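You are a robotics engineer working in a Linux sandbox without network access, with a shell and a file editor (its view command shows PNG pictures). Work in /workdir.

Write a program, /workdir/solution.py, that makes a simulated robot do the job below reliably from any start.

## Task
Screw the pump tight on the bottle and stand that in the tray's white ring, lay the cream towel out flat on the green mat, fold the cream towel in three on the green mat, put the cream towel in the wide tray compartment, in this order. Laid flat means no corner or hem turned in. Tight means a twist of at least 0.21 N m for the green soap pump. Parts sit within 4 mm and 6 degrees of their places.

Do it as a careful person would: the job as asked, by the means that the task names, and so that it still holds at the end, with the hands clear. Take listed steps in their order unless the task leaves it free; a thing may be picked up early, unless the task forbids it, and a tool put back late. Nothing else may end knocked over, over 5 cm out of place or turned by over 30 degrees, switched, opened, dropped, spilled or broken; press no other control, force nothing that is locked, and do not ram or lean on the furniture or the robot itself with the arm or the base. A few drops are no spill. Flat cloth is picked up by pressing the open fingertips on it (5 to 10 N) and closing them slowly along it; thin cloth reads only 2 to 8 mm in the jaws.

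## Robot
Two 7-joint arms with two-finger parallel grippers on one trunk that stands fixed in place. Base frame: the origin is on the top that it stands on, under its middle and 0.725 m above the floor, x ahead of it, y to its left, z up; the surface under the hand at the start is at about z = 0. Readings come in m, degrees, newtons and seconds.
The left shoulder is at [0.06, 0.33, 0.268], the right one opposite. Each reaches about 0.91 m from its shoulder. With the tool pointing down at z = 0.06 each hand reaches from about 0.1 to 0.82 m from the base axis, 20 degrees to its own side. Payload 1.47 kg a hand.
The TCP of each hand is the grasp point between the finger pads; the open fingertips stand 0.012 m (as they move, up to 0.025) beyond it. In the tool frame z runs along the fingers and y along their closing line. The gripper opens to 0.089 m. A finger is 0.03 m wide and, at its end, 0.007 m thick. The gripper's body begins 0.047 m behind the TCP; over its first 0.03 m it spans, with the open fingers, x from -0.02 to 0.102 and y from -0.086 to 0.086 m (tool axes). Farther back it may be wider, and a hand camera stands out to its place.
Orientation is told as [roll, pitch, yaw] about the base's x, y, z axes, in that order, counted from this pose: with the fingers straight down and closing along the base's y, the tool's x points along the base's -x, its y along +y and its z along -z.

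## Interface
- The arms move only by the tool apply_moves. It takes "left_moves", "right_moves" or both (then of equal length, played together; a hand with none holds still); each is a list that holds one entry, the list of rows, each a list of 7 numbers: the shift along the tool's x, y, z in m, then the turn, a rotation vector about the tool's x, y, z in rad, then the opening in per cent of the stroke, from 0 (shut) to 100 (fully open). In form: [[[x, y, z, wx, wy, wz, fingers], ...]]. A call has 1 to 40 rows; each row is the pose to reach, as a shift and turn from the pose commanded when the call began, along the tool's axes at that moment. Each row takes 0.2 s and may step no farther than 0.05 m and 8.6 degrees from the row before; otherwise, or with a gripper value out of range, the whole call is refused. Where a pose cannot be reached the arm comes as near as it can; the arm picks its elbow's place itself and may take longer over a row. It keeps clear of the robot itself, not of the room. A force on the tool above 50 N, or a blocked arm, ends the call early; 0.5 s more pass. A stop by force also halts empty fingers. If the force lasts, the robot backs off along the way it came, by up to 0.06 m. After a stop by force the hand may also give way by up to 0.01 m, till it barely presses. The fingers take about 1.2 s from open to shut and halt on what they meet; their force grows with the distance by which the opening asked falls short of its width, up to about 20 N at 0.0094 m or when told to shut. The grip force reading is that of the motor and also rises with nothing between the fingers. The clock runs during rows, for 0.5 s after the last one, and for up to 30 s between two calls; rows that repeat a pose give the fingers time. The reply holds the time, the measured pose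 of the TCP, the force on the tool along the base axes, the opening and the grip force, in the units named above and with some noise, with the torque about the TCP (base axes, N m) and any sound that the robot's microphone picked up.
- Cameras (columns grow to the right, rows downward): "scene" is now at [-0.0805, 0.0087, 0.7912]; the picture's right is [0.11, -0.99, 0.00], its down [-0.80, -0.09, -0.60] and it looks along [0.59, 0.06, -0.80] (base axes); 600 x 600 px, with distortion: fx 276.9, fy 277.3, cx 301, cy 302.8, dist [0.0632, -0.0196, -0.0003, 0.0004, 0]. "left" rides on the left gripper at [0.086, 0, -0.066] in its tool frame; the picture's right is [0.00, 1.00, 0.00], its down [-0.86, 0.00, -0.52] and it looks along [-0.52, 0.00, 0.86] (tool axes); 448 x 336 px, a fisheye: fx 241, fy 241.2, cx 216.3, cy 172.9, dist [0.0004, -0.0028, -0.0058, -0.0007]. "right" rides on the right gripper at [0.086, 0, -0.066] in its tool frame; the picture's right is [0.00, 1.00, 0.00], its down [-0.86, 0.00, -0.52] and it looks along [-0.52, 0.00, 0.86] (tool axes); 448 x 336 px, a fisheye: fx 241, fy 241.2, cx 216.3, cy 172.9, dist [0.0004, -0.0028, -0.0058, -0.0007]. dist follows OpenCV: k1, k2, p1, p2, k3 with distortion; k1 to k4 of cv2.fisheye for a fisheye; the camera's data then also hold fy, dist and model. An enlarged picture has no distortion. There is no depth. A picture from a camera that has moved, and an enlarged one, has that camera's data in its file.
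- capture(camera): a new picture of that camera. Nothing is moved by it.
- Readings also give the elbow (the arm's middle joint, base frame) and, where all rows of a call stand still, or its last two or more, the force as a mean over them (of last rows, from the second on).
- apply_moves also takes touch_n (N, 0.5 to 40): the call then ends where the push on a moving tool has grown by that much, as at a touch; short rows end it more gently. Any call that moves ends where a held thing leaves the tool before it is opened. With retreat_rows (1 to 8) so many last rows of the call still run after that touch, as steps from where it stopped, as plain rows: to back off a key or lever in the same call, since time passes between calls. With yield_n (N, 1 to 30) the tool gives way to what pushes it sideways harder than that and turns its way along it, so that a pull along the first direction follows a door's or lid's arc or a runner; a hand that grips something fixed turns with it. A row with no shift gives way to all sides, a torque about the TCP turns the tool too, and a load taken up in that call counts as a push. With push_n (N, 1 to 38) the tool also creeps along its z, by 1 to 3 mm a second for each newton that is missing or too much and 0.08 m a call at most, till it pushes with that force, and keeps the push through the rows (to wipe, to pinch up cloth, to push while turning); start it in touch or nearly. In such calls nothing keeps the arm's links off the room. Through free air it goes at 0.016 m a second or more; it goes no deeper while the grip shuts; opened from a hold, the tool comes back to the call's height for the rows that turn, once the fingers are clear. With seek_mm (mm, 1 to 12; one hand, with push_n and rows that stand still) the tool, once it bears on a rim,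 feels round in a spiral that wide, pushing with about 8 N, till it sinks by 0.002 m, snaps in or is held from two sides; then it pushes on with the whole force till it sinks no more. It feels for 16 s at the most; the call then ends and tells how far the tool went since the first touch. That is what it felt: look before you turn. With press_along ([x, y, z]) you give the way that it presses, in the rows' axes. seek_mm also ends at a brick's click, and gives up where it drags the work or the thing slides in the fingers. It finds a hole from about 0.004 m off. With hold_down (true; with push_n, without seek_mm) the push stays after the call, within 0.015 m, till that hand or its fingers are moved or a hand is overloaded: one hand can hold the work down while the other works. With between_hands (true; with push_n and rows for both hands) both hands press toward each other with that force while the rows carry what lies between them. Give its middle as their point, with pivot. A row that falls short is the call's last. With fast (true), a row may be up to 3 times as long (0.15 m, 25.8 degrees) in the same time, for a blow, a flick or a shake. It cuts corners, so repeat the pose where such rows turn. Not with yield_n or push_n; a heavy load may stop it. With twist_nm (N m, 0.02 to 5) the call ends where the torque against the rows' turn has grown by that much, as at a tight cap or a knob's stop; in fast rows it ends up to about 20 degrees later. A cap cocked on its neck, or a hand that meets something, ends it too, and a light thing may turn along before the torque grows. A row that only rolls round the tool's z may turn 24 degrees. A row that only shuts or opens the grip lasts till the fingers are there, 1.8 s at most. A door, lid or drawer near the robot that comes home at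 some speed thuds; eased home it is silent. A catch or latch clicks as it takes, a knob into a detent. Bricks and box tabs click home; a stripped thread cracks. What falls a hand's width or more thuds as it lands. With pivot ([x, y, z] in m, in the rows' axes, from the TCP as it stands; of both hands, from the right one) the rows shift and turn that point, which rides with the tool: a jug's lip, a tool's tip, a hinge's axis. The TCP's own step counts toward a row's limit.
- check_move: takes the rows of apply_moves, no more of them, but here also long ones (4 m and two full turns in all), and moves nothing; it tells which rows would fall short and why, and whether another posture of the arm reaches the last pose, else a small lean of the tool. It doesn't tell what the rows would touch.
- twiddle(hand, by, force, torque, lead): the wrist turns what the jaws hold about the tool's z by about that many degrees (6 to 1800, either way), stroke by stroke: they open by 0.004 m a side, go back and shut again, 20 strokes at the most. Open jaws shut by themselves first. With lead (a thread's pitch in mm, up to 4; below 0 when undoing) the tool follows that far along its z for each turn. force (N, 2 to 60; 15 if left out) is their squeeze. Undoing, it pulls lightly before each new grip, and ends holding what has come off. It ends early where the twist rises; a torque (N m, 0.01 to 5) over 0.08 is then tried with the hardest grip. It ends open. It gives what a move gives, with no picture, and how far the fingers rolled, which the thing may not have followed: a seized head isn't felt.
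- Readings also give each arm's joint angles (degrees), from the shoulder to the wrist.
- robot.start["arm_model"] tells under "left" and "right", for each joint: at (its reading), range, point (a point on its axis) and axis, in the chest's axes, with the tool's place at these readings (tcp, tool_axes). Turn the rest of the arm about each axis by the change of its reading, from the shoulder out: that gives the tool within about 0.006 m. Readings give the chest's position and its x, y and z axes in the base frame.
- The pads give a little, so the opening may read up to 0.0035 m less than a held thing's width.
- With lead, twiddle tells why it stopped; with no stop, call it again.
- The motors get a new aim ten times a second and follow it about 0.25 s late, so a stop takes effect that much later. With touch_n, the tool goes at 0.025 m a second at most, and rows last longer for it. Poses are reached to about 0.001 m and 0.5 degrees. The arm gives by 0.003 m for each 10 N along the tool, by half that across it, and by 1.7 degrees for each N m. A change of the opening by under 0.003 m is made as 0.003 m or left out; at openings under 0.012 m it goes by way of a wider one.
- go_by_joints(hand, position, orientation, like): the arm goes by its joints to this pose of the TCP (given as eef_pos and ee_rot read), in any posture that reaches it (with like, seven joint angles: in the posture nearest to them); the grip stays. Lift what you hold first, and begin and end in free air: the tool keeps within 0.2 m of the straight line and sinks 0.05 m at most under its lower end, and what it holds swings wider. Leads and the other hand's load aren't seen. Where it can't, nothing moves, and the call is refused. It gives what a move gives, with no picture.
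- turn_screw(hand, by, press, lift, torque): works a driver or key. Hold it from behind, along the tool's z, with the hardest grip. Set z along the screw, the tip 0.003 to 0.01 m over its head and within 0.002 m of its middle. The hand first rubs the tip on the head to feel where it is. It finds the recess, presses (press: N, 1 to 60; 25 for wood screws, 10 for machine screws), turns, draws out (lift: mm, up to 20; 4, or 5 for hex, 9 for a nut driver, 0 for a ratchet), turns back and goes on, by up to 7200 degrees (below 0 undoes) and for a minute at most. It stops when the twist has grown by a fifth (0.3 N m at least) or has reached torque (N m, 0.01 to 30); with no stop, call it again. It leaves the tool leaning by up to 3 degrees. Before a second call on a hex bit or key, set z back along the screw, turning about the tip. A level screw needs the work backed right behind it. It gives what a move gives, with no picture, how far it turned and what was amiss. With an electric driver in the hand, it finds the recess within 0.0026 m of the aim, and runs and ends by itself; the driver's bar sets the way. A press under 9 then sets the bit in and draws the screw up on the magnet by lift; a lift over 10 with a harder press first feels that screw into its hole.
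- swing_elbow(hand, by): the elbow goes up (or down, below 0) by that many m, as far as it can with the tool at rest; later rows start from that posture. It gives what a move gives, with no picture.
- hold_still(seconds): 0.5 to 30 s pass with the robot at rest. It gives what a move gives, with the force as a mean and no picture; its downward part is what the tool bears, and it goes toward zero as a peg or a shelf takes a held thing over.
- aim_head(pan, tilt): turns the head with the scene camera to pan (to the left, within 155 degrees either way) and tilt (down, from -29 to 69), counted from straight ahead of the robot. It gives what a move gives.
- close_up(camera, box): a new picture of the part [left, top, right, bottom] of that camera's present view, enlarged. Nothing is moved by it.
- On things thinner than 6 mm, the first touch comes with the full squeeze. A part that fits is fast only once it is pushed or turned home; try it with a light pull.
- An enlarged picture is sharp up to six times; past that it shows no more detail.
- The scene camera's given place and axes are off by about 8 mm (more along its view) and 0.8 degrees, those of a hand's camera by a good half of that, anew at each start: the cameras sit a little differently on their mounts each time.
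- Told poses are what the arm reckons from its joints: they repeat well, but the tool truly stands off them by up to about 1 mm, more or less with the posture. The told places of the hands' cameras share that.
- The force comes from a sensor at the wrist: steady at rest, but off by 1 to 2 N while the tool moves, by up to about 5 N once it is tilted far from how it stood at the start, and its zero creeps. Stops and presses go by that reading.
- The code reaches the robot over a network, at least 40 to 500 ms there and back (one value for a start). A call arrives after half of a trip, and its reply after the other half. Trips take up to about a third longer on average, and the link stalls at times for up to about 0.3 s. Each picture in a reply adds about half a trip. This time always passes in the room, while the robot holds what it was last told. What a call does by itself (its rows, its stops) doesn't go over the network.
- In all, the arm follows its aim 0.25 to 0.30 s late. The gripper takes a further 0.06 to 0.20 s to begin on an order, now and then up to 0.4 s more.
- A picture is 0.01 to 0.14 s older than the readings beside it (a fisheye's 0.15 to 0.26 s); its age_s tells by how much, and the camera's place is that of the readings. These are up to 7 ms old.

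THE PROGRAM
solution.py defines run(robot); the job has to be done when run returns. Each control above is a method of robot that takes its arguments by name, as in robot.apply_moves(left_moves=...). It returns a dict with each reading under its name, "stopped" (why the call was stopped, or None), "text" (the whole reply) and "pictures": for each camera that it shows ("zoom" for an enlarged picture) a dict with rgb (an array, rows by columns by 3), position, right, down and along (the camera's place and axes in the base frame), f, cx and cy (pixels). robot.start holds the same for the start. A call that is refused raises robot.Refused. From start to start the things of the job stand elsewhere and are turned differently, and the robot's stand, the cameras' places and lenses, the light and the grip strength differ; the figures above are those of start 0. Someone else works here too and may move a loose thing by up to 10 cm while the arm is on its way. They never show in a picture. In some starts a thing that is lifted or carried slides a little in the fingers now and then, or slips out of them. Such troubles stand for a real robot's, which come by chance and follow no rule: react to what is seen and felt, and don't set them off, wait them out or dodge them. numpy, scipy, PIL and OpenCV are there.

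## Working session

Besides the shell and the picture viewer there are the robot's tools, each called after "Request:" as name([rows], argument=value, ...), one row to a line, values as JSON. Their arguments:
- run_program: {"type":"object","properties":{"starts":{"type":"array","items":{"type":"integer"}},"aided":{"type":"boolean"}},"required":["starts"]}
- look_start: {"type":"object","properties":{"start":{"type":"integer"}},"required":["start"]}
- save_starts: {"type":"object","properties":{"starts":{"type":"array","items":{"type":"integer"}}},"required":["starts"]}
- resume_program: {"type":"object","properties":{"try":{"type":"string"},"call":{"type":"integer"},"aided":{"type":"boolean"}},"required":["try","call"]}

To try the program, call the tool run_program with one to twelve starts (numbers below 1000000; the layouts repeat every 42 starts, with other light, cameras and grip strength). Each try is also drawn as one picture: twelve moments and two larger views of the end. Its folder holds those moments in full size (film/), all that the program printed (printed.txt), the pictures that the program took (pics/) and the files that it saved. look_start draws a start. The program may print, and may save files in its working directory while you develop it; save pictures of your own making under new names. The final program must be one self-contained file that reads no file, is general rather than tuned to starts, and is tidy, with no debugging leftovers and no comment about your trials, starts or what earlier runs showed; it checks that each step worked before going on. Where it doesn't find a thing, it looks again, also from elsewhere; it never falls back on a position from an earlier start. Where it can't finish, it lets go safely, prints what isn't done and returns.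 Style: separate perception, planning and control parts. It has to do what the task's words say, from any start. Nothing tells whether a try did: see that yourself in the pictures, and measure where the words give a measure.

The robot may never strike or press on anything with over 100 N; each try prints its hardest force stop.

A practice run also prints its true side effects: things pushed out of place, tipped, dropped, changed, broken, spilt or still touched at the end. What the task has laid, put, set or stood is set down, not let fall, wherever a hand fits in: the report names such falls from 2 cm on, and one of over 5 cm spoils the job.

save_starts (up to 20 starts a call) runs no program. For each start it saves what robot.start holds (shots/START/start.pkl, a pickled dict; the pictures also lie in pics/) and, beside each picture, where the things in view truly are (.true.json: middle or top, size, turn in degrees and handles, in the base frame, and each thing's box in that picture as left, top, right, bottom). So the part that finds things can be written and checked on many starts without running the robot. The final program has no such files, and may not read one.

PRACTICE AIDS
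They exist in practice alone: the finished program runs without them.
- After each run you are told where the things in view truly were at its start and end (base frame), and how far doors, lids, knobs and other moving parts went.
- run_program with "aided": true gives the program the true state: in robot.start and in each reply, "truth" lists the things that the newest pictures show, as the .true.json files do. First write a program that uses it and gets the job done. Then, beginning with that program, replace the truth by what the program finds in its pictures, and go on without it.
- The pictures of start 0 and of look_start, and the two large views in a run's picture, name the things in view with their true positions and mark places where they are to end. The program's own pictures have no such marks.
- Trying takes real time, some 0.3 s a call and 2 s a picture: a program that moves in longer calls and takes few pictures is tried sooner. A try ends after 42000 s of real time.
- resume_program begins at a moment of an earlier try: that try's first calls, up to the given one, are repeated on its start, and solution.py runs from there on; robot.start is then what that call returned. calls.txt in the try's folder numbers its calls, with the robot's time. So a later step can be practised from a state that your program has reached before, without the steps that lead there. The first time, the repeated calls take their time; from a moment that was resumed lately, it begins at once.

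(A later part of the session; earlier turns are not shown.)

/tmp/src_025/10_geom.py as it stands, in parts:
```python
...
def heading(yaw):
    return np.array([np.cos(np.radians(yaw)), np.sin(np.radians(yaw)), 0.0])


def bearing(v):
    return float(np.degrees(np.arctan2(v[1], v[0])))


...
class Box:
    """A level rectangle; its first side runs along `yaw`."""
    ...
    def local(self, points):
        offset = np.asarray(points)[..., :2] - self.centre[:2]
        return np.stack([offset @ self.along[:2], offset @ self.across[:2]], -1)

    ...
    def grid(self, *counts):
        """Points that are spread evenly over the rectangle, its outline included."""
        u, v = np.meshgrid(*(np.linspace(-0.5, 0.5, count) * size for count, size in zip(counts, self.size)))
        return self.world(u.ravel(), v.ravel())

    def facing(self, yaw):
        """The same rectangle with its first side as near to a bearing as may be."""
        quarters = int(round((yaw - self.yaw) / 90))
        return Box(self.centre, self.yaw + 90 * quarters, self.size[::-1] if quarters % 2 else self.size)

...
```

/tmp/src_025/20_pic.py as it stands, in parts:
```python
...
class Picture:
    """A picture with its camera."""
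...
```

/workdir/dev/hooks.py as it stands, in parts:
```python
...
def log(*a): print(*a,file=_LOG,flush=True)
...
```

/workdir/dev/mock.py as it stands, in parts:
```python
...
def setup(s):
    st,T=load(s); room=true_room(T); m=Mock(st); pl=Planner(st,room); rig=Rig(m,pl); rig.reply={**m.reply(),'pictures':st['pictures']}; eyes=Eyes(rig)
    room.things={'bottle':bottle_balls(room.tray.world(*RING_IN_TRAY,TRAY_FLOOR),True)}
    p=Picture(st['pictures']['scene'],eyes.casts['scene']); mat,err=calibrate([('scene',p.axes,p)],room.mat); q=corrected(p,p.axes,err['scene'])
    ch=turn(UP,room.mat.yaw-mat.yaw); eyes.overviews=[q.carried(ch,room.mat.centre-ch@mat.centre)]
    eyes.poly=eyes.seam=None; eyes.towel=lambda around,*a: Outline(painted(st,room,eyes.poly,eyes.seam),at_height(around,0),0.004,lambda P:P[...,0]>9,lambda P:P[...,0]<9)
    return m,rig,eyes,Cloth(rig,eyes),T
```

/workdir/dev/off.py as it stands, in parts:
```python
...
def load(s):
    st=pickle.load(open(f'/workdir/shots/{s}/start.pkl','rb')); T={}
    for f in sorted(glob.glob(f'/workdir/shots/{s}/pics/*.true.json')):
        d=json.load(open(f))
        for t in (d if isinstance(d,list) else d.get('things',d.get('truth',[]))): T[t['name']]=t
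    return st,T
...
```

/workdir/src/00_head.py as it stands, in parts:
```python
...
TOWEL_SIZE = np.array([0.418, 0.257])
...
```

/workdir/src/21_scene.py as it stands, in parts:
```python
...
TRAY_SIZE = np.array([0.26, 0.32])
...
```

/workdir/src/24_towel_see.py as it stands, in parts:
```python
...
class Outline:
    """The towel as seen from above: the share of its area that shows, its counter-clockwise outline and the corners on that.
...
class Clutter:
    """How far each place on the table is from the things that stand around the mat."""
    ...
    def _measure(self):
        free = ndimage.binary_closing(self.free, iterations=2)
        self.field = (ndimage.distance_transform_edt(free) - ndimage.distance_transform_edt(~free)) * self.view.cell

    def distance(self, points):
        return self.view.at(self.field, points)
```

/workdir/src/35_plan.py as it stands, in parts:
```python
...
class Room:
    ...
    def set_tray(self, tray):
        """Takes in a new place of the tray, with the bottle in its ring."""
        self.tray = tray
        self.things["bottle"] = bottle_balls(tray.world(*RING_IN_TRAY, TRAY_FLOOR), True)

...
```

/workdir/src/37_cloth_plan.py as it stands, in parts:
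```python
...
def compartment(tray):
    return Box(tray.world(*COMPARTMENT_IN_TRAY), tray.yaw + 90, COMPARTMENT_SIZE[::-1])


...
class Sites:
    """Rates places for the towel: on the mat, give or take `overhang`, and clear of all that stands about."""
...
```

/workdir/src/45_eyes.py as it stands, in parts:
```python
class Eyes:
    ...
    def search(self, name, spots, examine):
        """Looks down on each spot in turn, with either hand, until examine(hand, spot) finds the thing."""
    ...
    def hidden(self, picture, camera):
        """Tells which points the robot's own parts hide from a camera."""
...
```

```bash
cd /workdir && cat dev/wrap.py dev/full.py dev/e15.py | cut -c1-200; ls runs/025_start143; cat dev/tm.sh
```

```text
import warnings; warnings.filterwarnings('ignore',message='Gimbal')
def instrument(spy,rig,eyes):
    real=eyes.picture
    def picture(*a,**k):
        p=real(*a,**k); _pk.dump(dict(pic=p.data,cast=p.cast,camera=a[0],truth=dict(spy.truth),pose={h:rig.pose(h) for h in HANDS},joints=rig.joints()),open(f'c{spy.n:03d}.pkl','wb')); return p
    eyes.picture=picture
def show(v):
    if isinstance(v,Pump): return f'Pump(c={v.collar},stem={v.stem},noz={bearing(v.nozzle):.0f},m={v.match:.2f})'
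    if isinstance(v,Box): return f'Box({v.centre[:2]},{v.yaw:.1f},{v.size})'
    if isinstance(v,Corner): return f'Corner({v.point[:2]},in={v.inward:.0f},ang={v.angle:.0f},f={v.fault:.1f})'
    if isinstance(v,Outline): return f'Outline(area={v.share:.2f},{[show(c) for c in v.corners]})'
    if isinstance(v,(tuple,list)): return '('+','.join(show(x) for x in v[:6])+')'
    if isinstance(v,dict): return '{'+','.join(f'{k}:{show(x)}' for k,x in v.items())+'}'
    if isinstance(v,np.ndarray): return str(v) if v.size<5 else '[..]'
    if isinstance(v,float): return f'{v:.4g}'
    return str(v)[:60] if isinstance(v,(int,str,bool,type(None))) else '.'
def trace(obj,names,after=None):
    for name in names.split():
        def wrap_(f,name=name):
            def g(*a,**k):
                log('ENTER',name,show(a))
                try: r=f(*a,**k)
                except Failure as e: log('RAISE',name,repr(e)); raise
                log('LEAVE',name,show(r))
                if after: after()
                return r
            return g
        if isinstance(obj,dict): obj[name]=wrap_(obj[name])
        else: setattr(obj,name,wrap_(getattr(obj,name)))
def true_pump(spy):
    T=spy.truth; P=T.get('green soap pump'); H=T.get('green soap pump head')
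    if not P: return
    c=np.array(P['centre'])
    if P['tilt']<30: a=UP
    else:
        a=heading(P['yaw']+90); a=a*np.sign(a@((np.array(H['centre'])-c) if H else heading(T['washstand tray']['yaw'])))
    B=T.get('ribbed bottle',{})
    log('    TRUE collar',c+0.034*a,'stem',a,'tilt',P['tilt'],'yaw',P['yaw'],'| bottle',B.get('centre'),B.get('tilt'),B.get('yaw'))
def surveyed(spy,eyes):
    if 'green mat' not in spy.truth or 'washstand tray' not in spy.truth: return
    tr=true_room(spy); room=eyes.room
    d=lambda x,y:f'{1000*(x.centre-y.centre)[0]:5.1f} {1000*(x.centre-y.centre)[1]:5.1f} {wrap(x.yaw-y.yaw,180):5.1f}'
    log('SURVEY mat',d(room.mat,tr.mat),'tray',d(room.tray,tr.tray),'true ring',tr.tray.world(*RING_IN_TRAY))
def dump_state(eyes):
    room=eyes.room; b=lambda x:(x.centre.tolist(),x.yaw,x.size.tolist())
    log('STATE',repr(dict(errors={k:v.tolist() for k,v in eyes.errors.items()},casts={k:np.asarray(v).tolist() for k,v in eyes.casts.items()},mat=b(room.mat),tray=b(room.tray),things={k:v.tolist() for
def towel_hooks(spy,rig,eyes,cl,job,limit):
    look=cl.look
    def lk(*a):
        limit(); o=look(*a); tw(spy); b=o.rectangle()
        log('LOOK',spy.n,show(o),show(b),f'short={o.shortfall(Box(b.centre,b.yaw,TOWEL_SIZE)):.4f} folds={job.folds} hems',[(h.long,round(float(h.fault),1)) for h in o.hems()])
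        if job.folds: eyes.picture('scene',b.centre,0.19)
        return o
    cl.look=lk
    take=cl.take; pinch=cl.pinch; P={}
    def tk(plans,pinches):
        P['plans']=plans; log('TAKE',{h:(p.point[:2].round(3).tolist(),round(p.outlet),p.twist,p.lean,round(p.opening,3)) for h,p in pinches.items()},'merit',round(float(plans['left'].merit),1),'end',
        take(plans,pinches)
    def pn(pinches,*a):
        pinch(pinches,*a)
    cl.take,cl.pinch=tk,pn
    lay=cl.lay
    def ly(l,plans,st):
        log('LAY',show(l.site),f'{l.first_yaw:.0f}>{l.first_yaw+l.swivel:.0f} span {l.span:.3f} onward {bearing(l.onward):.0f}'); lay(l,plans,st)
    cl.lay=ly
    trace(cl,'make_room homes lay_by_hem lay_by_diagonal fold stow free_hands stretch'); trace(job,'lies_flat'); trace(eyes,'follow_tray')
    tl=eyes.towel
    def tw_(*a):
        o=tl(*a); tw(spy); return o
    eyes.towel=tw_
def full(robot,minutes=80,pump=True):
    spy=Spy(robot); pl=Planner(robot.start,Room()); rig=Rig(spy,pl); eyes=Eyes(rig)
    def limit():
        if _tm.time()-spy.t0>minutes*60: raise RuntimeError('limit')
    try:
        eyes.survey(); surveyed(spy,eyes); dump_state(eyes); instrument(spy,rig,eyes)
        D=Dispenser(rig,eyes)
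        def plimit():
            true_pump(spy)
            if spy.n>330: raise RuntimeError('limit')
        trace(D,'put_back find_ring find_bottle pick check_hold feel_in seat insert hand_over take_from_above twist tighten stand_in_ring leave_in_ring'.replace(' feel_in',''),plimit)
        try: D.run(); surveyed(spy,eyes); print('pump done',rig.reply['clock'],spy.n)
        except Exception as e:
            log(_tb.format_exc()); print('PUMP EXC',repr(e))
            for h in HANDS: rig.set_down(h)
        dump_state(eyes); log('TOWEL',spy.n)
        cl=Cloth(rig,eyes); job=Laundry(cl); towel_hooks(spy,rig,eyes,cl,job,limit)
        job.run(); print('towel done',rig.reply['clock'],spy.n,'pump at ring',eyes.pump_at_ring())
    except Exception as e: log(_tb.format_exc()); print('EXC',repr(e))
def run(robot): full(robot,135)
c032.pkl
c034.pkl
c035.pkl
c037.pkl
c040.pkl
c043.pkl
c048.pkl
c050.pkl
c058.pkl
c060.pkl
c061.pkl
c066.pkl
c073.pkl
c084.pkl
c086.pkl
c111.pkl
c117.pkl
c119.pkl
c123.pkl
c124.pkl
c134.pkl
c137.pkl
c144.pkl
c159.pkl
c164.pkl
c181.pkl
c186.pkl
c201.pkl
c207.pkl
c219.pkl
c225.pkl
c237.pkl
c242.pkl
c258.pkl
c264.pkl
c277.pkl
c278.pkl
c282.pkl
c295.pkl
c296.pkl
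c297.pkl
c301.pkl
c312.pkl
c313.pkl
c314.pkl
c315.pkl
calls.txt
film
film.png
log.txt
p003.pkl
p003.png
p007.pkl
p007.png
p009.pkl
p009.png
p012.pkl
p012.png
p015.pkl
p015.png
p018.pkl
p018.png
p022.pkl
p022.png
p025.pkl
p025.png
p028.pkl
p028.png
p032.pkl
p032.png
p034.pkl
p034.png
p035.pkl
p035.png
p037.pkl
p037.png
p040.pkl
p040.png
p043.pkl
p043.png
p048.pkl
p048.png
p050.pkl
p050.png
p058.pkl
p058.png
p060.pkl
p060.png
p061.pkl
p061.png
p066.pkl
p066.png
p073.pkl
p073.png
p084.pkl
p084.png
p086.pkl
p086.png
p111.pkl
p111.png
p117.pkl
p117.png
p119.pkl
p119.png
p123.pkl
p123.png
p124.pkl
p124.png
p134.pkl
p134.png
p137.pkl
p137.png
p144.pkl
p144.png
p159.pkl
p159.png
p164.pkl
p164.png
p181.pkl
p181.png
p186.pkl
p186.png
p201.pkl
p201.png
p207.pkl
p207.png
p219.pkl
p219.png
p225.pkl
p225.png
p237.pkl
p237.png
p242.pkl
p242.png
p258.pkl
p258.png
p264.pkl
p264.png
p277.pkl
p277.png
p278.pkl
p278.png
p282.pkl
p282.png
p295.pkl
p295.png
p296.pkl
p296.png
p297.pkl
p297.png
p301.pkl
p301.png
p312.pkl
p312.png
p313.pkl
p313.png
p314.pkl
p314.png
p315.pkl
p315.png
pics
printed.txt
solution.py
#!/bin/bash
# tm.sh seed starts... : dry runs on two cores
export OMP_NUM_THREADS=1 OPENBLAS_NUM_THREADS=1; cd /workdir; seed=$1; shift; a=(); b=(); i=0
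for s in "$@"; do if ((i%2)); then a+=($s); else b+=($s); fi; ((i++)); done
python3 dev/tmock.py $seed "${a[@]}" > /tmp/a.txt 2>&1 & python3 dev/tmock.py $seed "${b[@]}" > /tmp/b.txt 2>&1; wait; cat /tmp/a.txt /tmp/b.txt | sort -n | cut -c1-330
```

View /workdir/runs/025_start143/film.png

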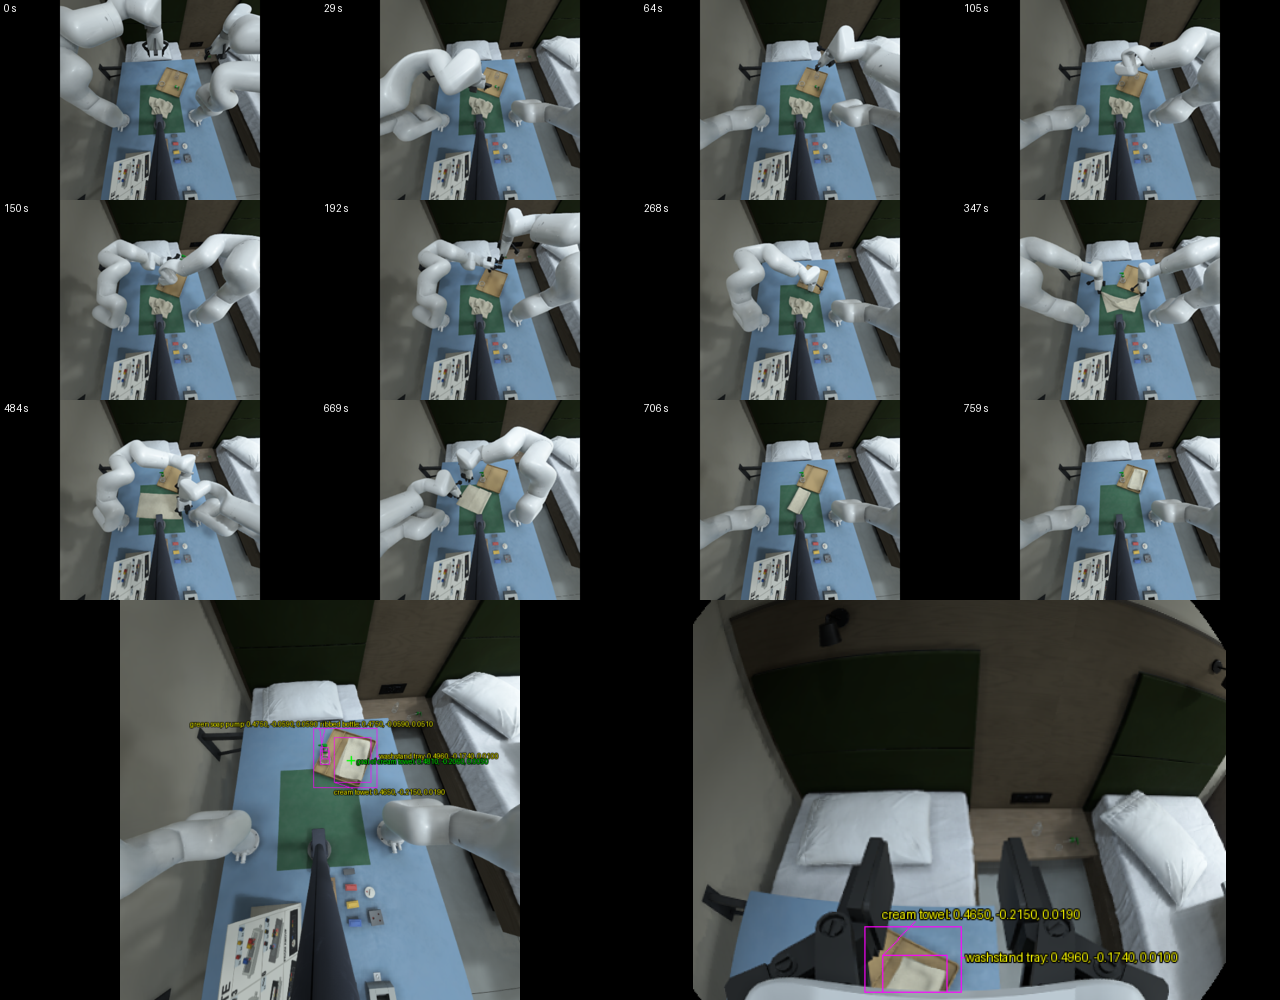

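```bash
cd /workdir && cat dev/tmock.py | cut -c1-260; grep -n "body" runs/025_start143/log.txt | head -5 | cut -c1-700
```

```text
# dry run of the towel job on the kinematic mock: tmock.py seed start...
exec(open('/workdir/dev/mock.py').read())
import time,warnings; warnings.filterwarnings('ignore')
def dry(s,seed):
    m,rig,eyes,cl,T=setup(s); room=rig.planner.room; rng=np.random.default_rng(s+1000*seed)
    room.clutter=c=Clutter(room.mat,room.tray,eyes.overviews); c.free|=eyes.hidden(eyes.overviews[0],'scene')(c.view.points); c._measure(); c.update=lambda o:None
    eyes.follow_tray=lambda:None
    h=Box(T['cream towel']['centre'],rng.uniform(0,360),[1,1])
    eyes.poly=h.world(np.array([0.14,0.06,0.0,-0.07,-0.1,-0.1,-0.07,0,0.06]),np.array([0,0.08,0.1,0.08,0.03,-0.03,-0.08,-0.1,-0.08]))
    out=[]; jit=lambda b:Box(b.centre+rng.normal(0,0.006,3),b.yaw+rng.normal(0,2),b.size)
    lay0,carry0,fold0=cl.lay,cl.carry,cl.fold; S=dict(n=0)
    def lay(l,plans,st):
        lay0(l,plans,st); b=jit(l.site); sg=np.sign(l.onward@b.across)
        if st==DIAGONAL_SPAN:
            eyes.poly=b.world(np.array([0.23,0.11,0,-0.11,-0.23]),sg*np.array([0.11,-0.10,-0.032,-0.10,0.11])); k=rng.choice([0,4]); eyes.seam=(eyes.poly[2],0.2*eyes.poly[2]+0.8*eyes.poly[k]); out.append(f'M{l.site.yaw:.0f}')
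        else:
            eyes.seam=None; S['n']+=1; eyes.poly=b.corners(); k=''
            if S['n']==1:
                i=rng.integers(4); P=b.corners(); eyes.poly=np.vstack([P[:i],P[i]+unit(P[i-1]-P[i])*0.05,P[i]+unit(P[(i+1)%4]-P[i])*0.05,P[i+1:]])
            else: k=f" off{room.mat.distance(l.site.corners()).max()*1000:.0f} tr{room.tray.distance(l.site.grid(30,30)).min()*1000:.0f} cl{room.clutter.distance(l.site.grid(30,30)).min()*1000:.0f}"
            out.append(f"{'L' if l.site.size[0]>0.3 else 's'}({l.first_yaw:.0f}>{l.first_yaw+l.swivel:.0f} m{plans['left'].merit:.1f}{k})")
    def carry(scripts,**k):
        carry0(scripts,**k)
        if len(scripts)==1 and k.get('step')==0.02 and k.get('smooth') and job.folds==0:
            (hd,(a,b)),=scripts.items(); u=unit(at_height(b[0]-a[0],0)); t=Box(a[0]-u*0.04,bearing(u),[1,1])
            eyes.poly=t.world(np.array([0,0.08,0.25,0.25,0.08]),np.array([0,-0.08,-0.03,0.03,0.08])); eyes.seam=None; out.append('trail-'+hd[0])
    def fold(boxes,flap,below):
        b=fold0(boxes,flap,below)
        if b: eyes.poly=Box(b.world(-flap/2,0),b.yaw,[b.size[0]-flap,b.size[1]]).corners()
        out.append(f'fold{b.yaw%360:.0f}' if b else 'NOFOLD'); return b
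    stow0=cl.stow
    def stow(p):
        r=stow0(p); c=compartment(room.tray); eyes.poly=Box(c.centre,c.yaw,p.size).corners(); out.append('stow'); return r
    cl.stow=stow
    cl.lay,cl.carry,cl.fold=lay,carry,fold; job=Laundry(cl); worst=0; rig.tolerance=0.012
    try:
        t0=room.tray; c0=Sites(room,0.025).best(TOWEL_SIZE)[0][0]; t=time.time(); job.prepare(); out.append(f'prep{time.time()-t:.0f}s c{c0:.1f}')
        if room.tray is not t0: out.append(f'SLID{(room.tray.centre-t0.centre)[:2].round(3)} c{Sites(room,0.025).best(TOWEL_SIZE)[0][0]:.1f}')
        for i in range(12):
            t=time.time()
            try: job.step(); done=job.stowed
            except Mishap as e: out.append(f'MISHAP({str(e)[-12:]} {m.short[-1:]})'); cl.free_hands(); done=False
            worst=max(worst,time.time()-t)
            if done: out.append('stowed'); break
        else: out.append('UNFINISHED')
    except Failure as e: out.append(f'FAIL {e}')
    print(s,f't={m.t:.0f} cpu={worst:.1f}',' '.join(out),flush=True)
if __name__=='__main__':
    for s in sys.argv[2:]: dry(int(s),int(sys.argv[1]))
367:      >> ["right hand out of reach, approached as far as the arm can: row 3 (row 3: the arm would meet the robot's body; short by 0.007 m and 0.0 degrees)"]
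370:      >> ["right hand out of reach, approached as far as the arm can: row 4 (row 4: the arm would meet the robot's body; short by 0.0 m and 0.0 degrees)"]
403:      >> ["right hand out of reach, approached as far as the arm can: row 3 (row 3: the arm would meet the robot's body; short by 0.003 m and 0.0 degrees)"]
406:      >> ["right hand out of reach, approached as far as the arm can: row 1 (row 1: the arm would meet the robot's body; short by 0.0 m and 0.0 degrees)"]
```

```bash
cd /workdir && sed -n 360,374p runs/025_start143/log.txt | cut -c1-260; cat dev/ends.py | cut -c1-240; tail -5 runs/025_start143/log.txt | cut -c1-300
```

```text
#207 close_up {'camera': 'scene', 'box': [195, 217, 404, 425]}
   towel [[0.289, -0.228, 0.003], [0.041, -0.203, 0.003], [0.085, 0.212, 0.003], [0.335, 0.179, 0.003]] 1.0 0.007
#208 apply  t=487.6/2626 l p=[0.2562,-0.2145,0.0595] r=[0.0,-25.0,174.5] F=[-0.6,0.6,-0.2] T=[-0.1,-0.08,0.04] g=0.0359/0.0
#208 apply  t=487.6/2626 r p=[0.0699,-0.1921,0.0596] r=[0.0,-25.0,-165.5] F=[0.3,0.9,-0.2] T=[-0.05,0.04,0.02] g=0.0359/0.1
#209 apply {'touch_n': 3} t=490.4/2644 l p=[0.2582,-0.2144,0.032] r=[0.0,-25.0,174.6] F=[-0.4,0.4,1.6] T=[-0.07,-0.08,0.03] g=0.0359/0.5
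      >> ["stopped in row 9 (left hand): the force on the tool changed by as much as was asked; the commanded pose now lies on the row's line, as far along as the tool got"]
#210 apply {'touch_n': 3} t=492.0/2665 r p=[0.0697,-0.192,0.0542] r=[-0.1,-25.0,-165.5] F=[0.1,0.8,-0.3] T=[-0.05,0.01,0.03] g=0.0359/0.1
      >> ["right hand out of reach, approached as far as the arm can: row 3 (row 3: the arm would meet the robot's body; short by 0.007 m and 0.0 degrees)"]
#211 apply {'push_n': 8,'press_along': [0.4226182617406994,0.0,0.90630778703665]} t=500.1/2787 l p=[0.2591,-0.2148,0.0311] r=[-0.4,-25.1,174.8] F=[-0.6,3.5,8.4] T=[0.02,-0.08,0.05] g=0.0049/7.9
#212 apply {'push_n': 8,'press_along': [0.4226182617406994,0.001581804688949584,0.9063064066513024]} t=502.2/2816 r p=[0.0701,-0.1923,0.0457] r=[0.0,-25.0,-165.5] F=[0.4,0.7,-0.4] T=[-0.03,0.07,0.02] g=0.0359/0.1
      >> ["right hand out of reach, approached as far as the arm can: row 4 (row 4: the arm would meet the robot's body; short by 0.0 m and 0.0 degrees)"]
#213 apply  t=503.9/2842 l p=[0.2579,-0.2139,0.0352] r=[-0.4,-25.2,174.8] F=[-0.6,0.7,-0.2] T=[-0.09,-0.06,0.02] g=0.0041/5.4
#213 apply  t=503.9/2842 r p=[0.0698,-0.1922,0.0541] r=[-0.1,-24.9,-165.5] F=[0.4,0.8,-0.5] T=[-0.04,0.07,0.02] g=0.0/22.3
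RAISE fold Mishap('the fingers closed on nothing')
ENTER free_hands ()
# ends.py run out starts... : the packet before and after stowing, enlarged
import sys,re
exec(open('/workdir/dev/off.py').read())
rows=[]
for s in sys.argv[3:]:
    d=f'/workdir/runs/{sys.argv[1]}_start{s}'; txt=open(d+'/log.txt').read()
    ns=[int(l.split()[1]) for l in txt.split('\n') if l.startswith('LOOK') and ('folds=2' in l)]
    T=[]
    for n in ([ns[0],ns[-1]] if ns else []):
        D=pickle.load(open(f'{d}/c{n+1:03d}.pkl','rb')); p=Picture(D['pic'],D['cast']); t=D['truth']['cream towel']; C=np.array(t['own_corners']); c=at_height(t['centre'],0); size=330
        v=TopView(p,c,0.19,0.38/size,0.02); im=np.ascontiguousarray(np.clip(v.colours*190/np.percentile(v.colours,93),0,255).astype(np.uint8)[::-1,::-1,::-1][:size,:size])
        for k,q in enumerate(C):
            u=(q[:2]-c[:2])/0.38*size; cv2.circle(im,(int(size/2-u[1]),int(size/2-u[0])),2,[(0,0,255),(0,255,0),(255,0,0),(0,255,255)][k],-1)
        cv2.putText(im,f"{s}#{n} {t['lies_open']} top {t['top_z']}",(2,12),0,0.45,(255,255,255),1); T.append(im)
    if T: rows.append(np.hstack(T))
while len(rows)%3: rows.append(0*rows[0])
cv2.imwrite(sys.argv[2],np.vstack([np.hstack(rows[i:i+3]) for i in range(0,len(rows),3)]))
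#313 close_up {'camera': 'scene', 'box': [302, 194, 398, 290]}
ENTER follow_tray ()
#314 capture {'camera': 'scene'}
LEAVE follow_tray None
#315 close_up {'camera': 'scene', 'box': [285, 205, 331, 251]}
```

```bash
cd /workdir && cat > dev/stowed.py <<'E'
# stowed.py run starts... : the packet in the compartment's frame, first axis the way that the hand went
import sys,re
exec(open('/workdir/dev/off.py').read())
for s in sys.argv[2:]:
    d=f'/workdir/runs/{sys.argv[1]}_start{s}'; L=open(d+'/log.txt').read().split('\n')
    ns=[int(l.split()[1]) for l in L if l.startswith('LOOK') and 'folds=2' in l]
    if len(ns)<2: print(s,'none'); continue
    i=max(k for k,l in enumerate(L) if l.startswith('ENTER stow')); j=max(k for k,l in enumerate(L) if l.startswith('LEAVE stow'))
    P=[np.fromstring(re.search(r'p=\[(.*?)\]',l)[1],sep=',') for l in L[i:j] if ' apply ' in l]; R=[re.search(r'r=\[(.*?)\]',l)[1] for l in L[i:j] if ' apply ' in l]
    D=pickle.load(open(f'{d}/c{ns[-1]+1:03d}.pkl','rb')); t=D['truth']['cream towel']; tr=D['truth']['washstand tray']
    c=compartment(Box(tr['centre'],tr['yaw'],TRAY_SIZE))
    if (P[-3]-P[-4])@c.along<0: c=c.facing(c.yaw+180)
    seen=Outline(Picture(D['pic'],D['cast']),c.centre,0.016,lambda p:np.zeros(p.shape[:-1],bool),lambda p:np.ones(p.shape[:-1],bool)); u=c.local(seen.points)
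    print(s,'centre',(1000*c.local(np.array(t['centre']))).round(),'size',t.get('size'),'corners',(1000*c.local(np.array(t['own_corners']))).round().tolist(),'seen',(1000*u.min(0)).round(),(1000*u.max(0)).round(),'hand',(1000*c.local(P[-3])).round(),R[-3])
E
python3 dev/stowed.py 025 126 127 128 136 137 143 145 153 154 162 167; python3 - <<'E'
import pickle
D=pickle.load(open('/workdir/runs/025_start143/c313.pkl','rb'))
print(D['truth']['cream towel'])
E
```

```text
126 centre [-13.   4.] size None corners [[-133.0, 60.0], [119.0, 49.0], [117.0, -50.0], [-134.0, -49.0]] seen [-162.  -65.] [123.  73.] hand [97.  1.] -25.0,-0.6,76.9
127 centre [-3. 11.] size None corners [[-109.0, -51.0], [136.0, -32.0], [127.0, 67.0], [-131.0, 56.0]] seen [-145.  -61.] [144.  84.] hand [99. 21.] 0.0,0.0,-104.2
128 centre [ 7. -0.] size None corners [[132.0, 54.0], [-123.0, 55.0], [-118.0, -60.0], [136.0, -56.0]] seen [-124.  -76.] [144.  74.] hand [101.  -4.] -0.3,0.0,169.2
136 centre [-5.  7.] size None corners [[95.0, 55.0], [-131.0, 59.0], [-117.0, -53.0], [117.0, -35.0]] seen [-136.  -71.] [131.  79.] hand [69. 21.] -0.2,0.0,80.0
137 centre [-2. -6.] size None corners [[-118.0, -77.0], [127.0, -39.0], [125.0, 80.0], [-128.0, 37.0]] seen [-147.  -90.] [143.  83.] hand [85. -3.] 0.2,0.0,-9.0
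143 centre [-10. -15.] size None corners [[-135.0, -75.0], [116.0, -51.0], [107.0, 56.0], [-142.0, 23.0]] seen [-137.  -96.] [147.  59.] hand [94. -7.] 25.2,0.4,63.6
145 centre [-13.  -8.] size None corners [[104.0, 62.0], [-148.0, 15.0], [-119.0, -80.0], [126.0, -34.0]] seen [-160.  -85.] [123.  80.] hand [102.   0.] -25.2,0.0,129.5
153 centre [-7. -1.] size None corners [[-138.0, 50.0], [112.0, 62.0], [125.0, -38.0], [-119.0, -54.0]] seen [-141.  -89.] [130.  74.] hand [86. -5.] 0.4,0.0,151.8
154 centre [ 4. -4.] size None corners [[-123.0, -60.0], [128.0, -42.0], [127.0, 65.0], [-123.0, 49.0]] seen [-138.  -77.] [135.  69.] hand [98.  5.] 0.3,0.1,-155.8
162 centre [-16.  15.] size None corners [[-134.0, -37.0], [115.0, -39.0], [118.0, 60.0], [-138.0, 84.0]] seen [-163.  -75.] [118.  91.] hand [84. 19.] 25.0,0.0,-148.0
167 centre [-4.  5.] size None corners [[119.0, 59.0], [-126.0, 53.0], [-120.0, -58.0], [124.0, -36.0]] seen [-143.  -66.] [125.  87.] hand [72. -1.] 0.3,0.1,163.5
{'name': 'cream towel', 'centre': [0.465, -0.215, 0.019], 'corners': [[0.601, -0.202, 0.035], [0.378, -0.103, 0.011], [0.325, -0.228, 0.028], [0.563, -0.317, 0.019]], 'top_z': 0.042, 'own_corners': [[0.326, -0.214, 0.016], [0.563, -0.302, 0.031], [0.601, -0.202, 0.035], [0.363, -0.122, 0.025]], 'lies_open': 0.34}
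```

```bash
cd /workdir && python3 dev/ends.py 025 /tmp/e.png 137 143 145 162 153 126
```

```text
(no output)
```

View /tmp/e.png

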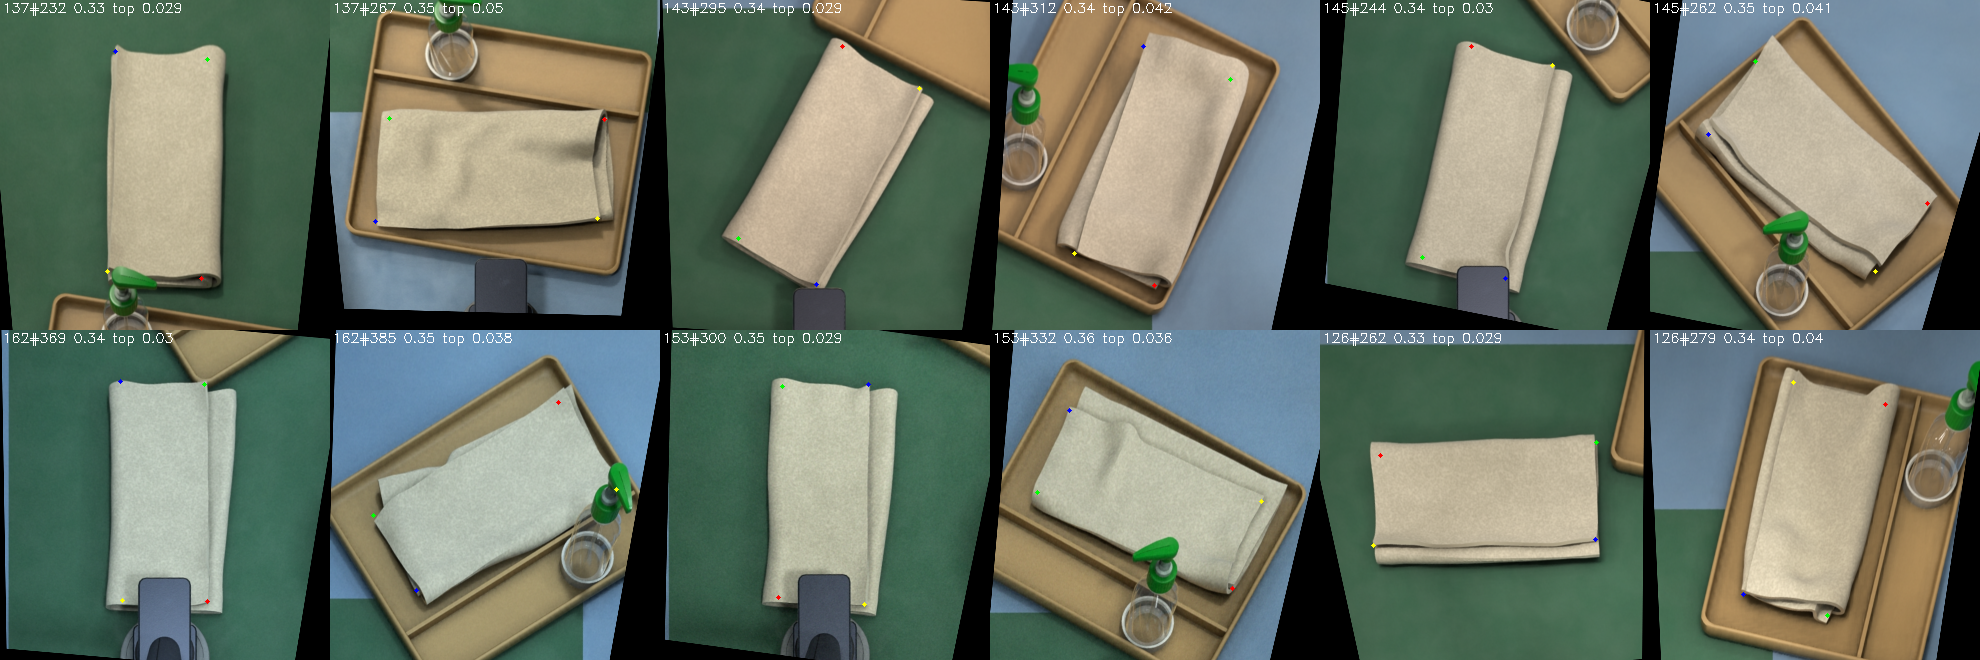

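```bash
cd /workdir && cat dev/mock.py | cut -c1-220; grep -A14 "ENTER make_room" runs/025_start143/log.txt | cut -c1-200 | grep -v go_by; grep -A14 "ENTER make_room" runs/025_start162/log.txt | cut -c1-200| grep -v go_by; grep -n "RING_IN_TRAY\|COMPARTMENT_IN_TRAY\|COMPARTMENT_SIZE" src/2*.py
```

```text
# kinematic stand-in for the robot, for dry runs
exec(open('/workdir/dev/off.py').read())
class Mock:
    class Refused(Exception): pass
    def __init__(s,st):
        s.start=st; s.arms={h:Arm(st,h) for h in HANDS}; s.q={h:np.radians(st[h+'_joint angles']) for h in HANDS}; s.g={h:0.0888 for h in HANDS}; s.t=0; s.n=0; s.short=[]
    def pose(s,h):
        p,a=s.arms[h].forward(s.q[h][None])[:2]; return p[0],a[0]
    def reply(s,stopped=None,text=''):
        s.n+=1; r=dict(clock=round(s.t,1),stopped=stopped,text=text,pictures={})
        for h in HANDS:
            p,a=s.pose(h); r.update({h+'_eef_pos':p.tolist(),h+'_ee_rot':reading_from_axes(a).tolist(),h+'_finger_gap':s.g[h],h+'_force':[0,0,0],h+'_wrist_torque':[0,0,0],h+'_joint angles':np.degrees(s.q[h]).tolist(),h+'
        return r
    def go_by_joints(s,hand,position,orientation,like):
        s.t+=1.5+np.abs(s.q[hand]-np.radians(like)).max()*0.8; s.q[hand]=np.radians(like); return s.reply()
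    def hold_still(s,seconds): s.t+=seconds; return s.reply()
    def check_move(s,**k): return dict(text='ok')
    def apply_moves(s,touch_n=None,push_n=None,press_along=None,**k):
        stopped=None; text=''
        for key,(rows,) in k.items():
            h=key[:-6]; p0,a0=s.pose(h); last=np.zeros(6); assert 1<=len(rows)<=40,len(rows)
            for r in rows:
                r=np.array(r); assert np.linalg.norm(r[:3]-last[:3])<=0.0501 and np.degrees((Rotation.from_rotvec(last[3:6]).inv()*Rotation.from_rotvec(r[3:6])).magnitude())<8.61 and 0<=r[6]<=100,(r,last); last=r[:6]
                p=p0+a0@r[:3]; a=a0@Rotation.from_rotvec(r[3:6]).as_matrix(); s.g[h]=max(0.004,r[6]/100*0.089)
                if touch_n and (p+a[:,2]*tip_reach(s.g[h]))[2]<0.001: stopped='touch'; break
                q,miss=s.arms[h].solve(s.q[h][None],p[None],a[None],8); s.q[h]=q[0]
                if miss[0]>0.004 or s.arms[h].room_in_joints(q)[0]<0: text='out of reach'; s.short.append((s.n,h,p.round(3)))
        s.t+=0.2*len(rows)+0.7
        return s.reply(stopped,text)
def painted(st,room,poly,seam=None):
    n=1100; f=700; pos=at_height(np.mean(poly,0),0.8)
    pic=Picture(dict(rgb=np.zeros((n,n,3),np.uint8),f=f,cx=n/2,cy=n/2,position=pos,right=[0,-1,0],down=[-1,0,0],along=[0,0,-1]))
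    col=lambda k,l:(np.exp([HUES[k][0],0,HUES[k][1]])*l).tolist()
    pic.rgb[:]=col(MAT,80); cv2.fillPoly(pic.rgb,[np.round(pic.project(np.array(poly)*[1,1,0]+[0,0,0.004])*16).astype(np.int32)],col(TOWEL,160),shift=4)
    if seam is not None: cv2.line(pic.rgb,*[tuple(int(v) for v in np.round(pic.project(at_height(q,0.004))*16)) for q in seam],col(TOWEL,120),2,cv2.LINE_AA,4)
    return pic
def setup(s):
    st,T=load(s); room=true_room(T); m=Mock(st); pl=Planner(st,room); rig=Rig(m,pl); rig.reply={**m.reply(),'pictures':st['pictures']}; eyes=Eyes(rig)
    room.things={'bottle':bottle_balls(room.tray.world(*RING_IN_TRAY,TRAY_FLOOR),True)}
    p=Picture(st['pictures']['scene'],eyes.casts['scene']); mat,err=calibrate([('scene',p.axes,p)],room.mat); q=corrected(p,p.axes,err['scene'])
    ch=turn(UP,room.mat.yaw-mat.yaw); eyes.overviews=[q.carried(ch,room.mat.centre-ch@mat.centre)]
    eyes.poly=eyes.seam=None; eyes.towel=lambda around,*a: Outline(painted(st,room,eyes.poly,eyes.seam),at_height(around,0),0.004,lambda P:P[...,0]>9,lambda P:P[...,0]<9)
    return m,rig,eyes,Cloth(rig,eyes),T
ENTER make_room ()
#126 check_move every row is in reach
#127 apply  t=260.2/976 l p=[0.2945,-0.1226,0.0529] r=[0.2,-0.1,63.8] F=[-0.6,-0.1,0.3] T=[0.01,-0.1,0.0] g=0.0305/0.2
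#128 apply {'touch_n': 4} t=262.1/980 l p=[0.297,-0.1215,0.0341] r=[-0.3,-0.2,63.8] F=[-0.7,-0.3,0.1] T=[0.03,-0.12,0.0] g=0.0305/0.0
#129 apply  t=264.3/986 l p=[0.2956,-0.121,0.034] r=[-0.1,-0.3,63.6] F=[-2.9,1.3,1.0] T=[0.1,-0.09,-0.08] g=0.0049/27.1
#130 apply {'touch_n': 20} t=268.1/1002 l p=[0.3336,-0.1323,0.0339] r=[0.2,0.2,63.4] F=[-4.9,0.7,0.4] T=[0.04,-0.04,-0.02] g=0.0049/26.6
#131 apply  t=270.5/1011 l p=[0.3336,-0.1323,0.0339] r=[0.2,0.2,63.4] F=[-0.7,-0.2,0.1] T=[0.01,-0.1,0.0] g=0.044/0.2
#132 apply  t=272.2/1015 l p=[0.3363,-0.1317,0.1141] r=[-0.1,0.3,64.0] F=[-0.7,-0.2,-0.2] T=[0.03,-0.11,0.0] g=0.044/0.1
LEAVE make_room None
ENTER homes ()
LEAVE homes ((0,Box([ 0.1796 -0.012 ],84.0,[0.418 0.257])),(1.529,Box([ 0.2328 -0.0151],60.0,[0.418 0.257])))
#134 close_up {'camera': 'scene', 'box': [195, 217, 404, 425]}
   towel [[0.199, -0.133, 0.005], [0.265, -0.007, 0.003], [0.288, 0.082, 0.004], [0.163, -0.113, 0.055]] 0.33 0.055
ENTER make_room ()
#127 check_move every row is in reach
#128 apply  t=221.3/984 r p=[0.6316,-0.1164,0.0536] r=[0.1,-0.1,121.9] F=[0.2,-0.1,0.1] T=[0.01,0.03,0.0] g=0.0299/0.1
#129 apply {'touch_n': 4} t=223.0/989 r p=[0.6302,-0.1165,0.0341] r=[-0.3,0.2,121.4] F=[0.6,0.0,0.4] T=[0.0,0.09,0.0] g=0.0299/0.1
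#130 apply  t=225.3/996 r p=[0.6319,-0.1156,0.0348] r=[-0.3,0.0,121.4] F=[3.1,0.5,0.7] T=[0.04,-0.01,0.01] g=0.0047/27.2
#131 apply {'touch_n': 20} t=228.6/1012 r p=[0.6657,-0.1188,0.034] r=[0.5,-0.1,121.7] F=[-6.2,1.1,4.9] T=[0.03,0.17,-0.04] g=0.0047/27.3
#132 apply  t=230.5/1018 r p=[0.6657,-0.1188,0.034] r=[0.4,-0.1,121.7] F=[0.5,0.0,0.2] T=[0.0,0.07,-0.01] g=0.0439/0.1
#133 apply  t=232.0/1024 r p=[0.6682,-0.1207,0.1128] r=[0.1,0.2,121.7] F=[0.4,-0.2,0.3] T=[0.03,0.05,0.0] g=0.0439/0.1
LEAVE make_room None
ENTER homes ()
LEAVE homes ((0,Box([ 0.1836 -0.0151],90.0,[0.418 0.257])))
#135 close_up {'camera': 'scene', 'box': [171, 200, 420, 449]}
   towel [[0.242, -0.078, 0.008], [0.238, 0.023, 0.006], [0.228, 0.155, 0.003], [0.197, -0.071, 0.054]] 0.32 0.054
src/22_pump_see.py:23:RING_IN_TRAY = np.array([-0.0925, -0.0695])
src/22_pump_see.py:24:COMPARTMENT_IN_TRAY = np.array([0.035, 0.0])
src/22_pump_see.py:25:COMPARTMENT_SIZE = np.array([0.178, 0.306])
src/22_pump_see.py:145:    return Box(Box(ring, yaw, tray.size).world(*-RING_IN_TRAY), yaw, tray.size)
```

```bash
cd /workdir && cat > dev/shift.py <<'E'
exec(open('/workdir/dev/mock.py').read())
import time,copy,warnings; warnings.filterwarnings('ignore')
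ROOMY=TOWEL_SIZE+[0.02,0.06]
for s in map(int,sys.argv[1:]):
    m,rig,eyes,cl,T=setup(s); room=rig.planner.room
    room.clutter=c=Clutter(room.mat,room.tray,eyes.overviews); c.free|=eyes.hidden(eyes.overviews[0],'scene')(c.view.points); c._measure()
    tray=room.tray; t=time.time(); rim=np.vstack([tray.grid(15,2),tray.grid(2,15)]); away=bearing(tray.centre-room.mat.centre); out=[]
    def rate(shift):
        r=copy.deepcopy(room); r.set_tray(Box(tray.centre+shift,tray.yaw,tray.size)); S=Sites(r,0.025); return S.best(ROOMY)[0][0],S.best(TOWEL_SIZE)[0]
    c0,(k0,b0)=rate(np.zeros(3))
    for d,a in itertools.product((0.03,0.055,0.08),(-60,-30,0,30,60)):
        sh=heading(away+a)*d
        if c.distance(rim+sh).min()>0: out.append((*rate(sh),d,a))
    best=[min([o for o in out if o[2]==d],key=lambda o:o[0],default=None) for d in (0.03,0.055,0.08)]
    print(s,f'roomy {c0:.1f} plain {k0:.1f} x{b0.centre[0]:.3f} yaw{b0.yaw:.0f} |',' | '.join(f'{o[2]} a{o[3]} {o[0]:.1f} {o[1][0]:.1f} x{o[1][1].centre[0]:.3f} yaw{o[1][1].yaw:.0f}' for o in best if o),f'{time.time()-t:.0f}s',flush=True)
E
export OMP_NUM_THREADS=1 OPENBLAS_NUM_THREADS=1; python3 dev/shift.py 1 3 5 7 10 15 17 19 0 2 4 11 > /tmp/a.txt 2>&1 & python3 dev/shift.py 23 24 27 35 36 41 13 38 6 8 9 12 > /tmp/b.txt 2>&1; wait; cat /tmp/a.txt /tmp/b.txt
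```

```text
1 roomy 5.9 plain 1.8 x0.214 yaw90 | 0.03 a0 3.6 1.7 x0.242 yaw90 | 0.055 a60 3.5 1.6 x0.252 yaw90 | 0.08 a-60 3.8 1.7 x0.236 yaw90 3s
3 roomy 5.2 plain 1.8 x0.224 yaw90 | 0.03 a0 3.5 1.6 x0.252 yaw90 | 0.055 a0 3.2 1.5 x0.277 yaw90 | 0.08 a0 3.1 1.5 x0.293 yaw90 4s
5 roomy 20.6 plain 4.5 x0.183 yaw84 | 0.03 a0 11.1 3.0 x0.186 yaw90 | 0.055 a30 6.2 1.9 x0.208 yaw90 | 0.08 a60 5.9 1.8 x0.217 yaw90 4s
7 roomy 8.6 plain 1.9 x0.208 yaw90 | 0.03 a30 3.8 1.7 x0.236 yaw90 | 0.055 a-60 5.8 1.8 x0.217 yaw90 | 0.08 a-60 5.7 1.8 x0.224 yaw90 2s
10 roomy 15.8 plain 2.0 x0.196 yaw90 | 0.03 a0 5.8 1.8 x0.224 yaw90 | 0.055 a0 3.6 1.7 x0.246 yaw90 | 0.08 a30 3.5 1.6 x0.252 yaw90 3s
15 roomy 10.2 plain 2.0 x0.196 yaw90 | 0.03 a-30 5.9 1.8 x0.217 yaw90 | 0.055 a-60 6.1 1.9 x0.208 yaw90 | 0.08 a-60 5.7 1.8 x0.214 yaw90 1s
17 roomy 39.0 plain 11.4 x0.183 yaw75 | 0.03 a30 24.0 5.9 x0.202 yaw75 | 0.055 a30 14.7 3.5 x0.189 yaw84 | 0.08 a30 10.2 2.5 x0.193 yaw90 4s
19 roomy 42.8 plain 14.8 x0.177 yaw75 | 0.03 a0 27.7 8.0 x0.192 yaw75 | 0.055 a0 18.1 3.9 x0.183 yaw84 | 0.08 a0 11.4 3.0 x0.186 yaw90 4s
0 roomy 3.1 plain 1.4 x0.385 yaw0 | 0.03 a-30 1.9 0.7 x0.432 yaw90 | 0.055 a-30 0.7 0.3 x0.410 yaw90 | 0.08 a-30 0.2 0.2 x0.401 yaw90 3s
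2 roomy 2.8 plain 1.2 x0.454 yaw90 | 0.03 a0 2.6 0.1 x0.444 yaw90 | 0.055 a0 0.5 0.0 x0.410 yaw90 | 0.08 a-30 0.0 0.0 x0.401 yaw90 4s
4 roomy 0.7 plain 0.3 x0.351 yaw90 | 0.03 a0 0.3 0.2 x0.357 yaw90 | 0.055 a30 0.2 0.1 x0.391 yaw90 | 0.08 a60 0.2 0.1 x0.385 yaw90 3s
11 roomy 5.6 plain 1.5 x0.526 yaw90 | 0.03 a0 4.1 1.4 x0.498 yaw90 | 0.055 a0 2.4 0.5 x0.554 yaw0 | 0.08 a0 0.4 0.3 x0.536 yaw0 4s
23 roomy 3.8 plain 1.7 x0.236 yaw90 | 0.03 a30 3.3 1.6 x0.268 yaw90 | 0.055 a30 3.1 1.5 x0.289 yaw90 | 0.08 a0 3.1 1.5 x0.293 yaw90 4s
24 roomy 17.5 plain 2.9 x0.189 yaw90 | 0.03 a30 7.0 1.9 x0.205 yaw90 | 0.055 a30 4.4 1.7 x0.230 yaw90 | 0.08 a30 3.5 1.6 x0.252 yaw90 4s
27 roomy 19.7 plain 4.7 x0.180 yaw84 | 0.03 a0 10.8 3.3 x0.196 yaw84 | 0.055 a30 6.8 1.9 x0.202 yaw90 | 0.08 a30 4.7 1.8 x0.227 yaw90 4s
35 roomy 6.2 plain 1.8 x0.217 yaw90 | 0.03 a0 3.6 1.7 x0.246 yaw90 | 0.055 a60 3.6 1.7 x0.246 yaw90 2s
36 roomy 36.0 plain 11.1 x0.171 yaw84 | 0.03 a0 23.1 4.2 x0.183 yaw90 | 0.055 a0 13.7 2.1 x0.192 yaw90 | 0.08 a0 6.7 1.8 x0.217 yaw90 4s
41 roomy 15.6 plain 2.1 x0.192 yaw90 | 0.03 a0 6.1 1.8 x0.221 yaw90 | 0.055 a0 3.6 1.7 x0.246 yaw90 | 0.08 a0 3.3 1.6 x0.271 yaw90 4s
13 roomy 3.0 plain 0.8 x0.561 yaw0 | 0.03 a0 0.6 0.3 x0.539 yaw0 | 0.055 a0 0.3 0.2 x0.514 yaw0 | 0.08 a0 0.2 0.1 x0.492 yaw0 4s
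38 roomy 3.6 plain 1.9 x0.589 yaw90 | 0.03 a30 3.4 1.7 x0.561 yaw90 | 0.055 a30 3.2 1.6 x0.536 yaw90 | 0.08 a30 3.1 1.4 x0.567 yaw0 4s
6 roomy 0.1 plain 0.0 x0.391 yaw90 |  0s
8 roomy 1.9 plain 0.2 x0.404 yaw90 | 0.03 a0 0.0 0.0 x0.401 yaw90 | 0.055 a-30 0.0 0.0 x0.401 yaw90 | 0.08 a-30 0.0 0.0 x0.401 yaw90 4s
9 roomy 0.8 plain 0.1 x0.398 yaw90 | 0.03 a0 0.0 0.0 x0.404 yaw90 | 0.055 a60 0.2 0.0 x0.401 yaw90 | 0.08 a60 0.1 0.0 x0.401 yaw90 2s
12 roomy 2.8 plain 1.3 x0.335 yaw0 | 0.03 a0 2.8 1.3 x0.335 yaw0 | 0.055 a0 2.2 0.4 x0.398 yaw90 | 0.08 a0 0.7 0.0 x0.391 yaw90 4s
```

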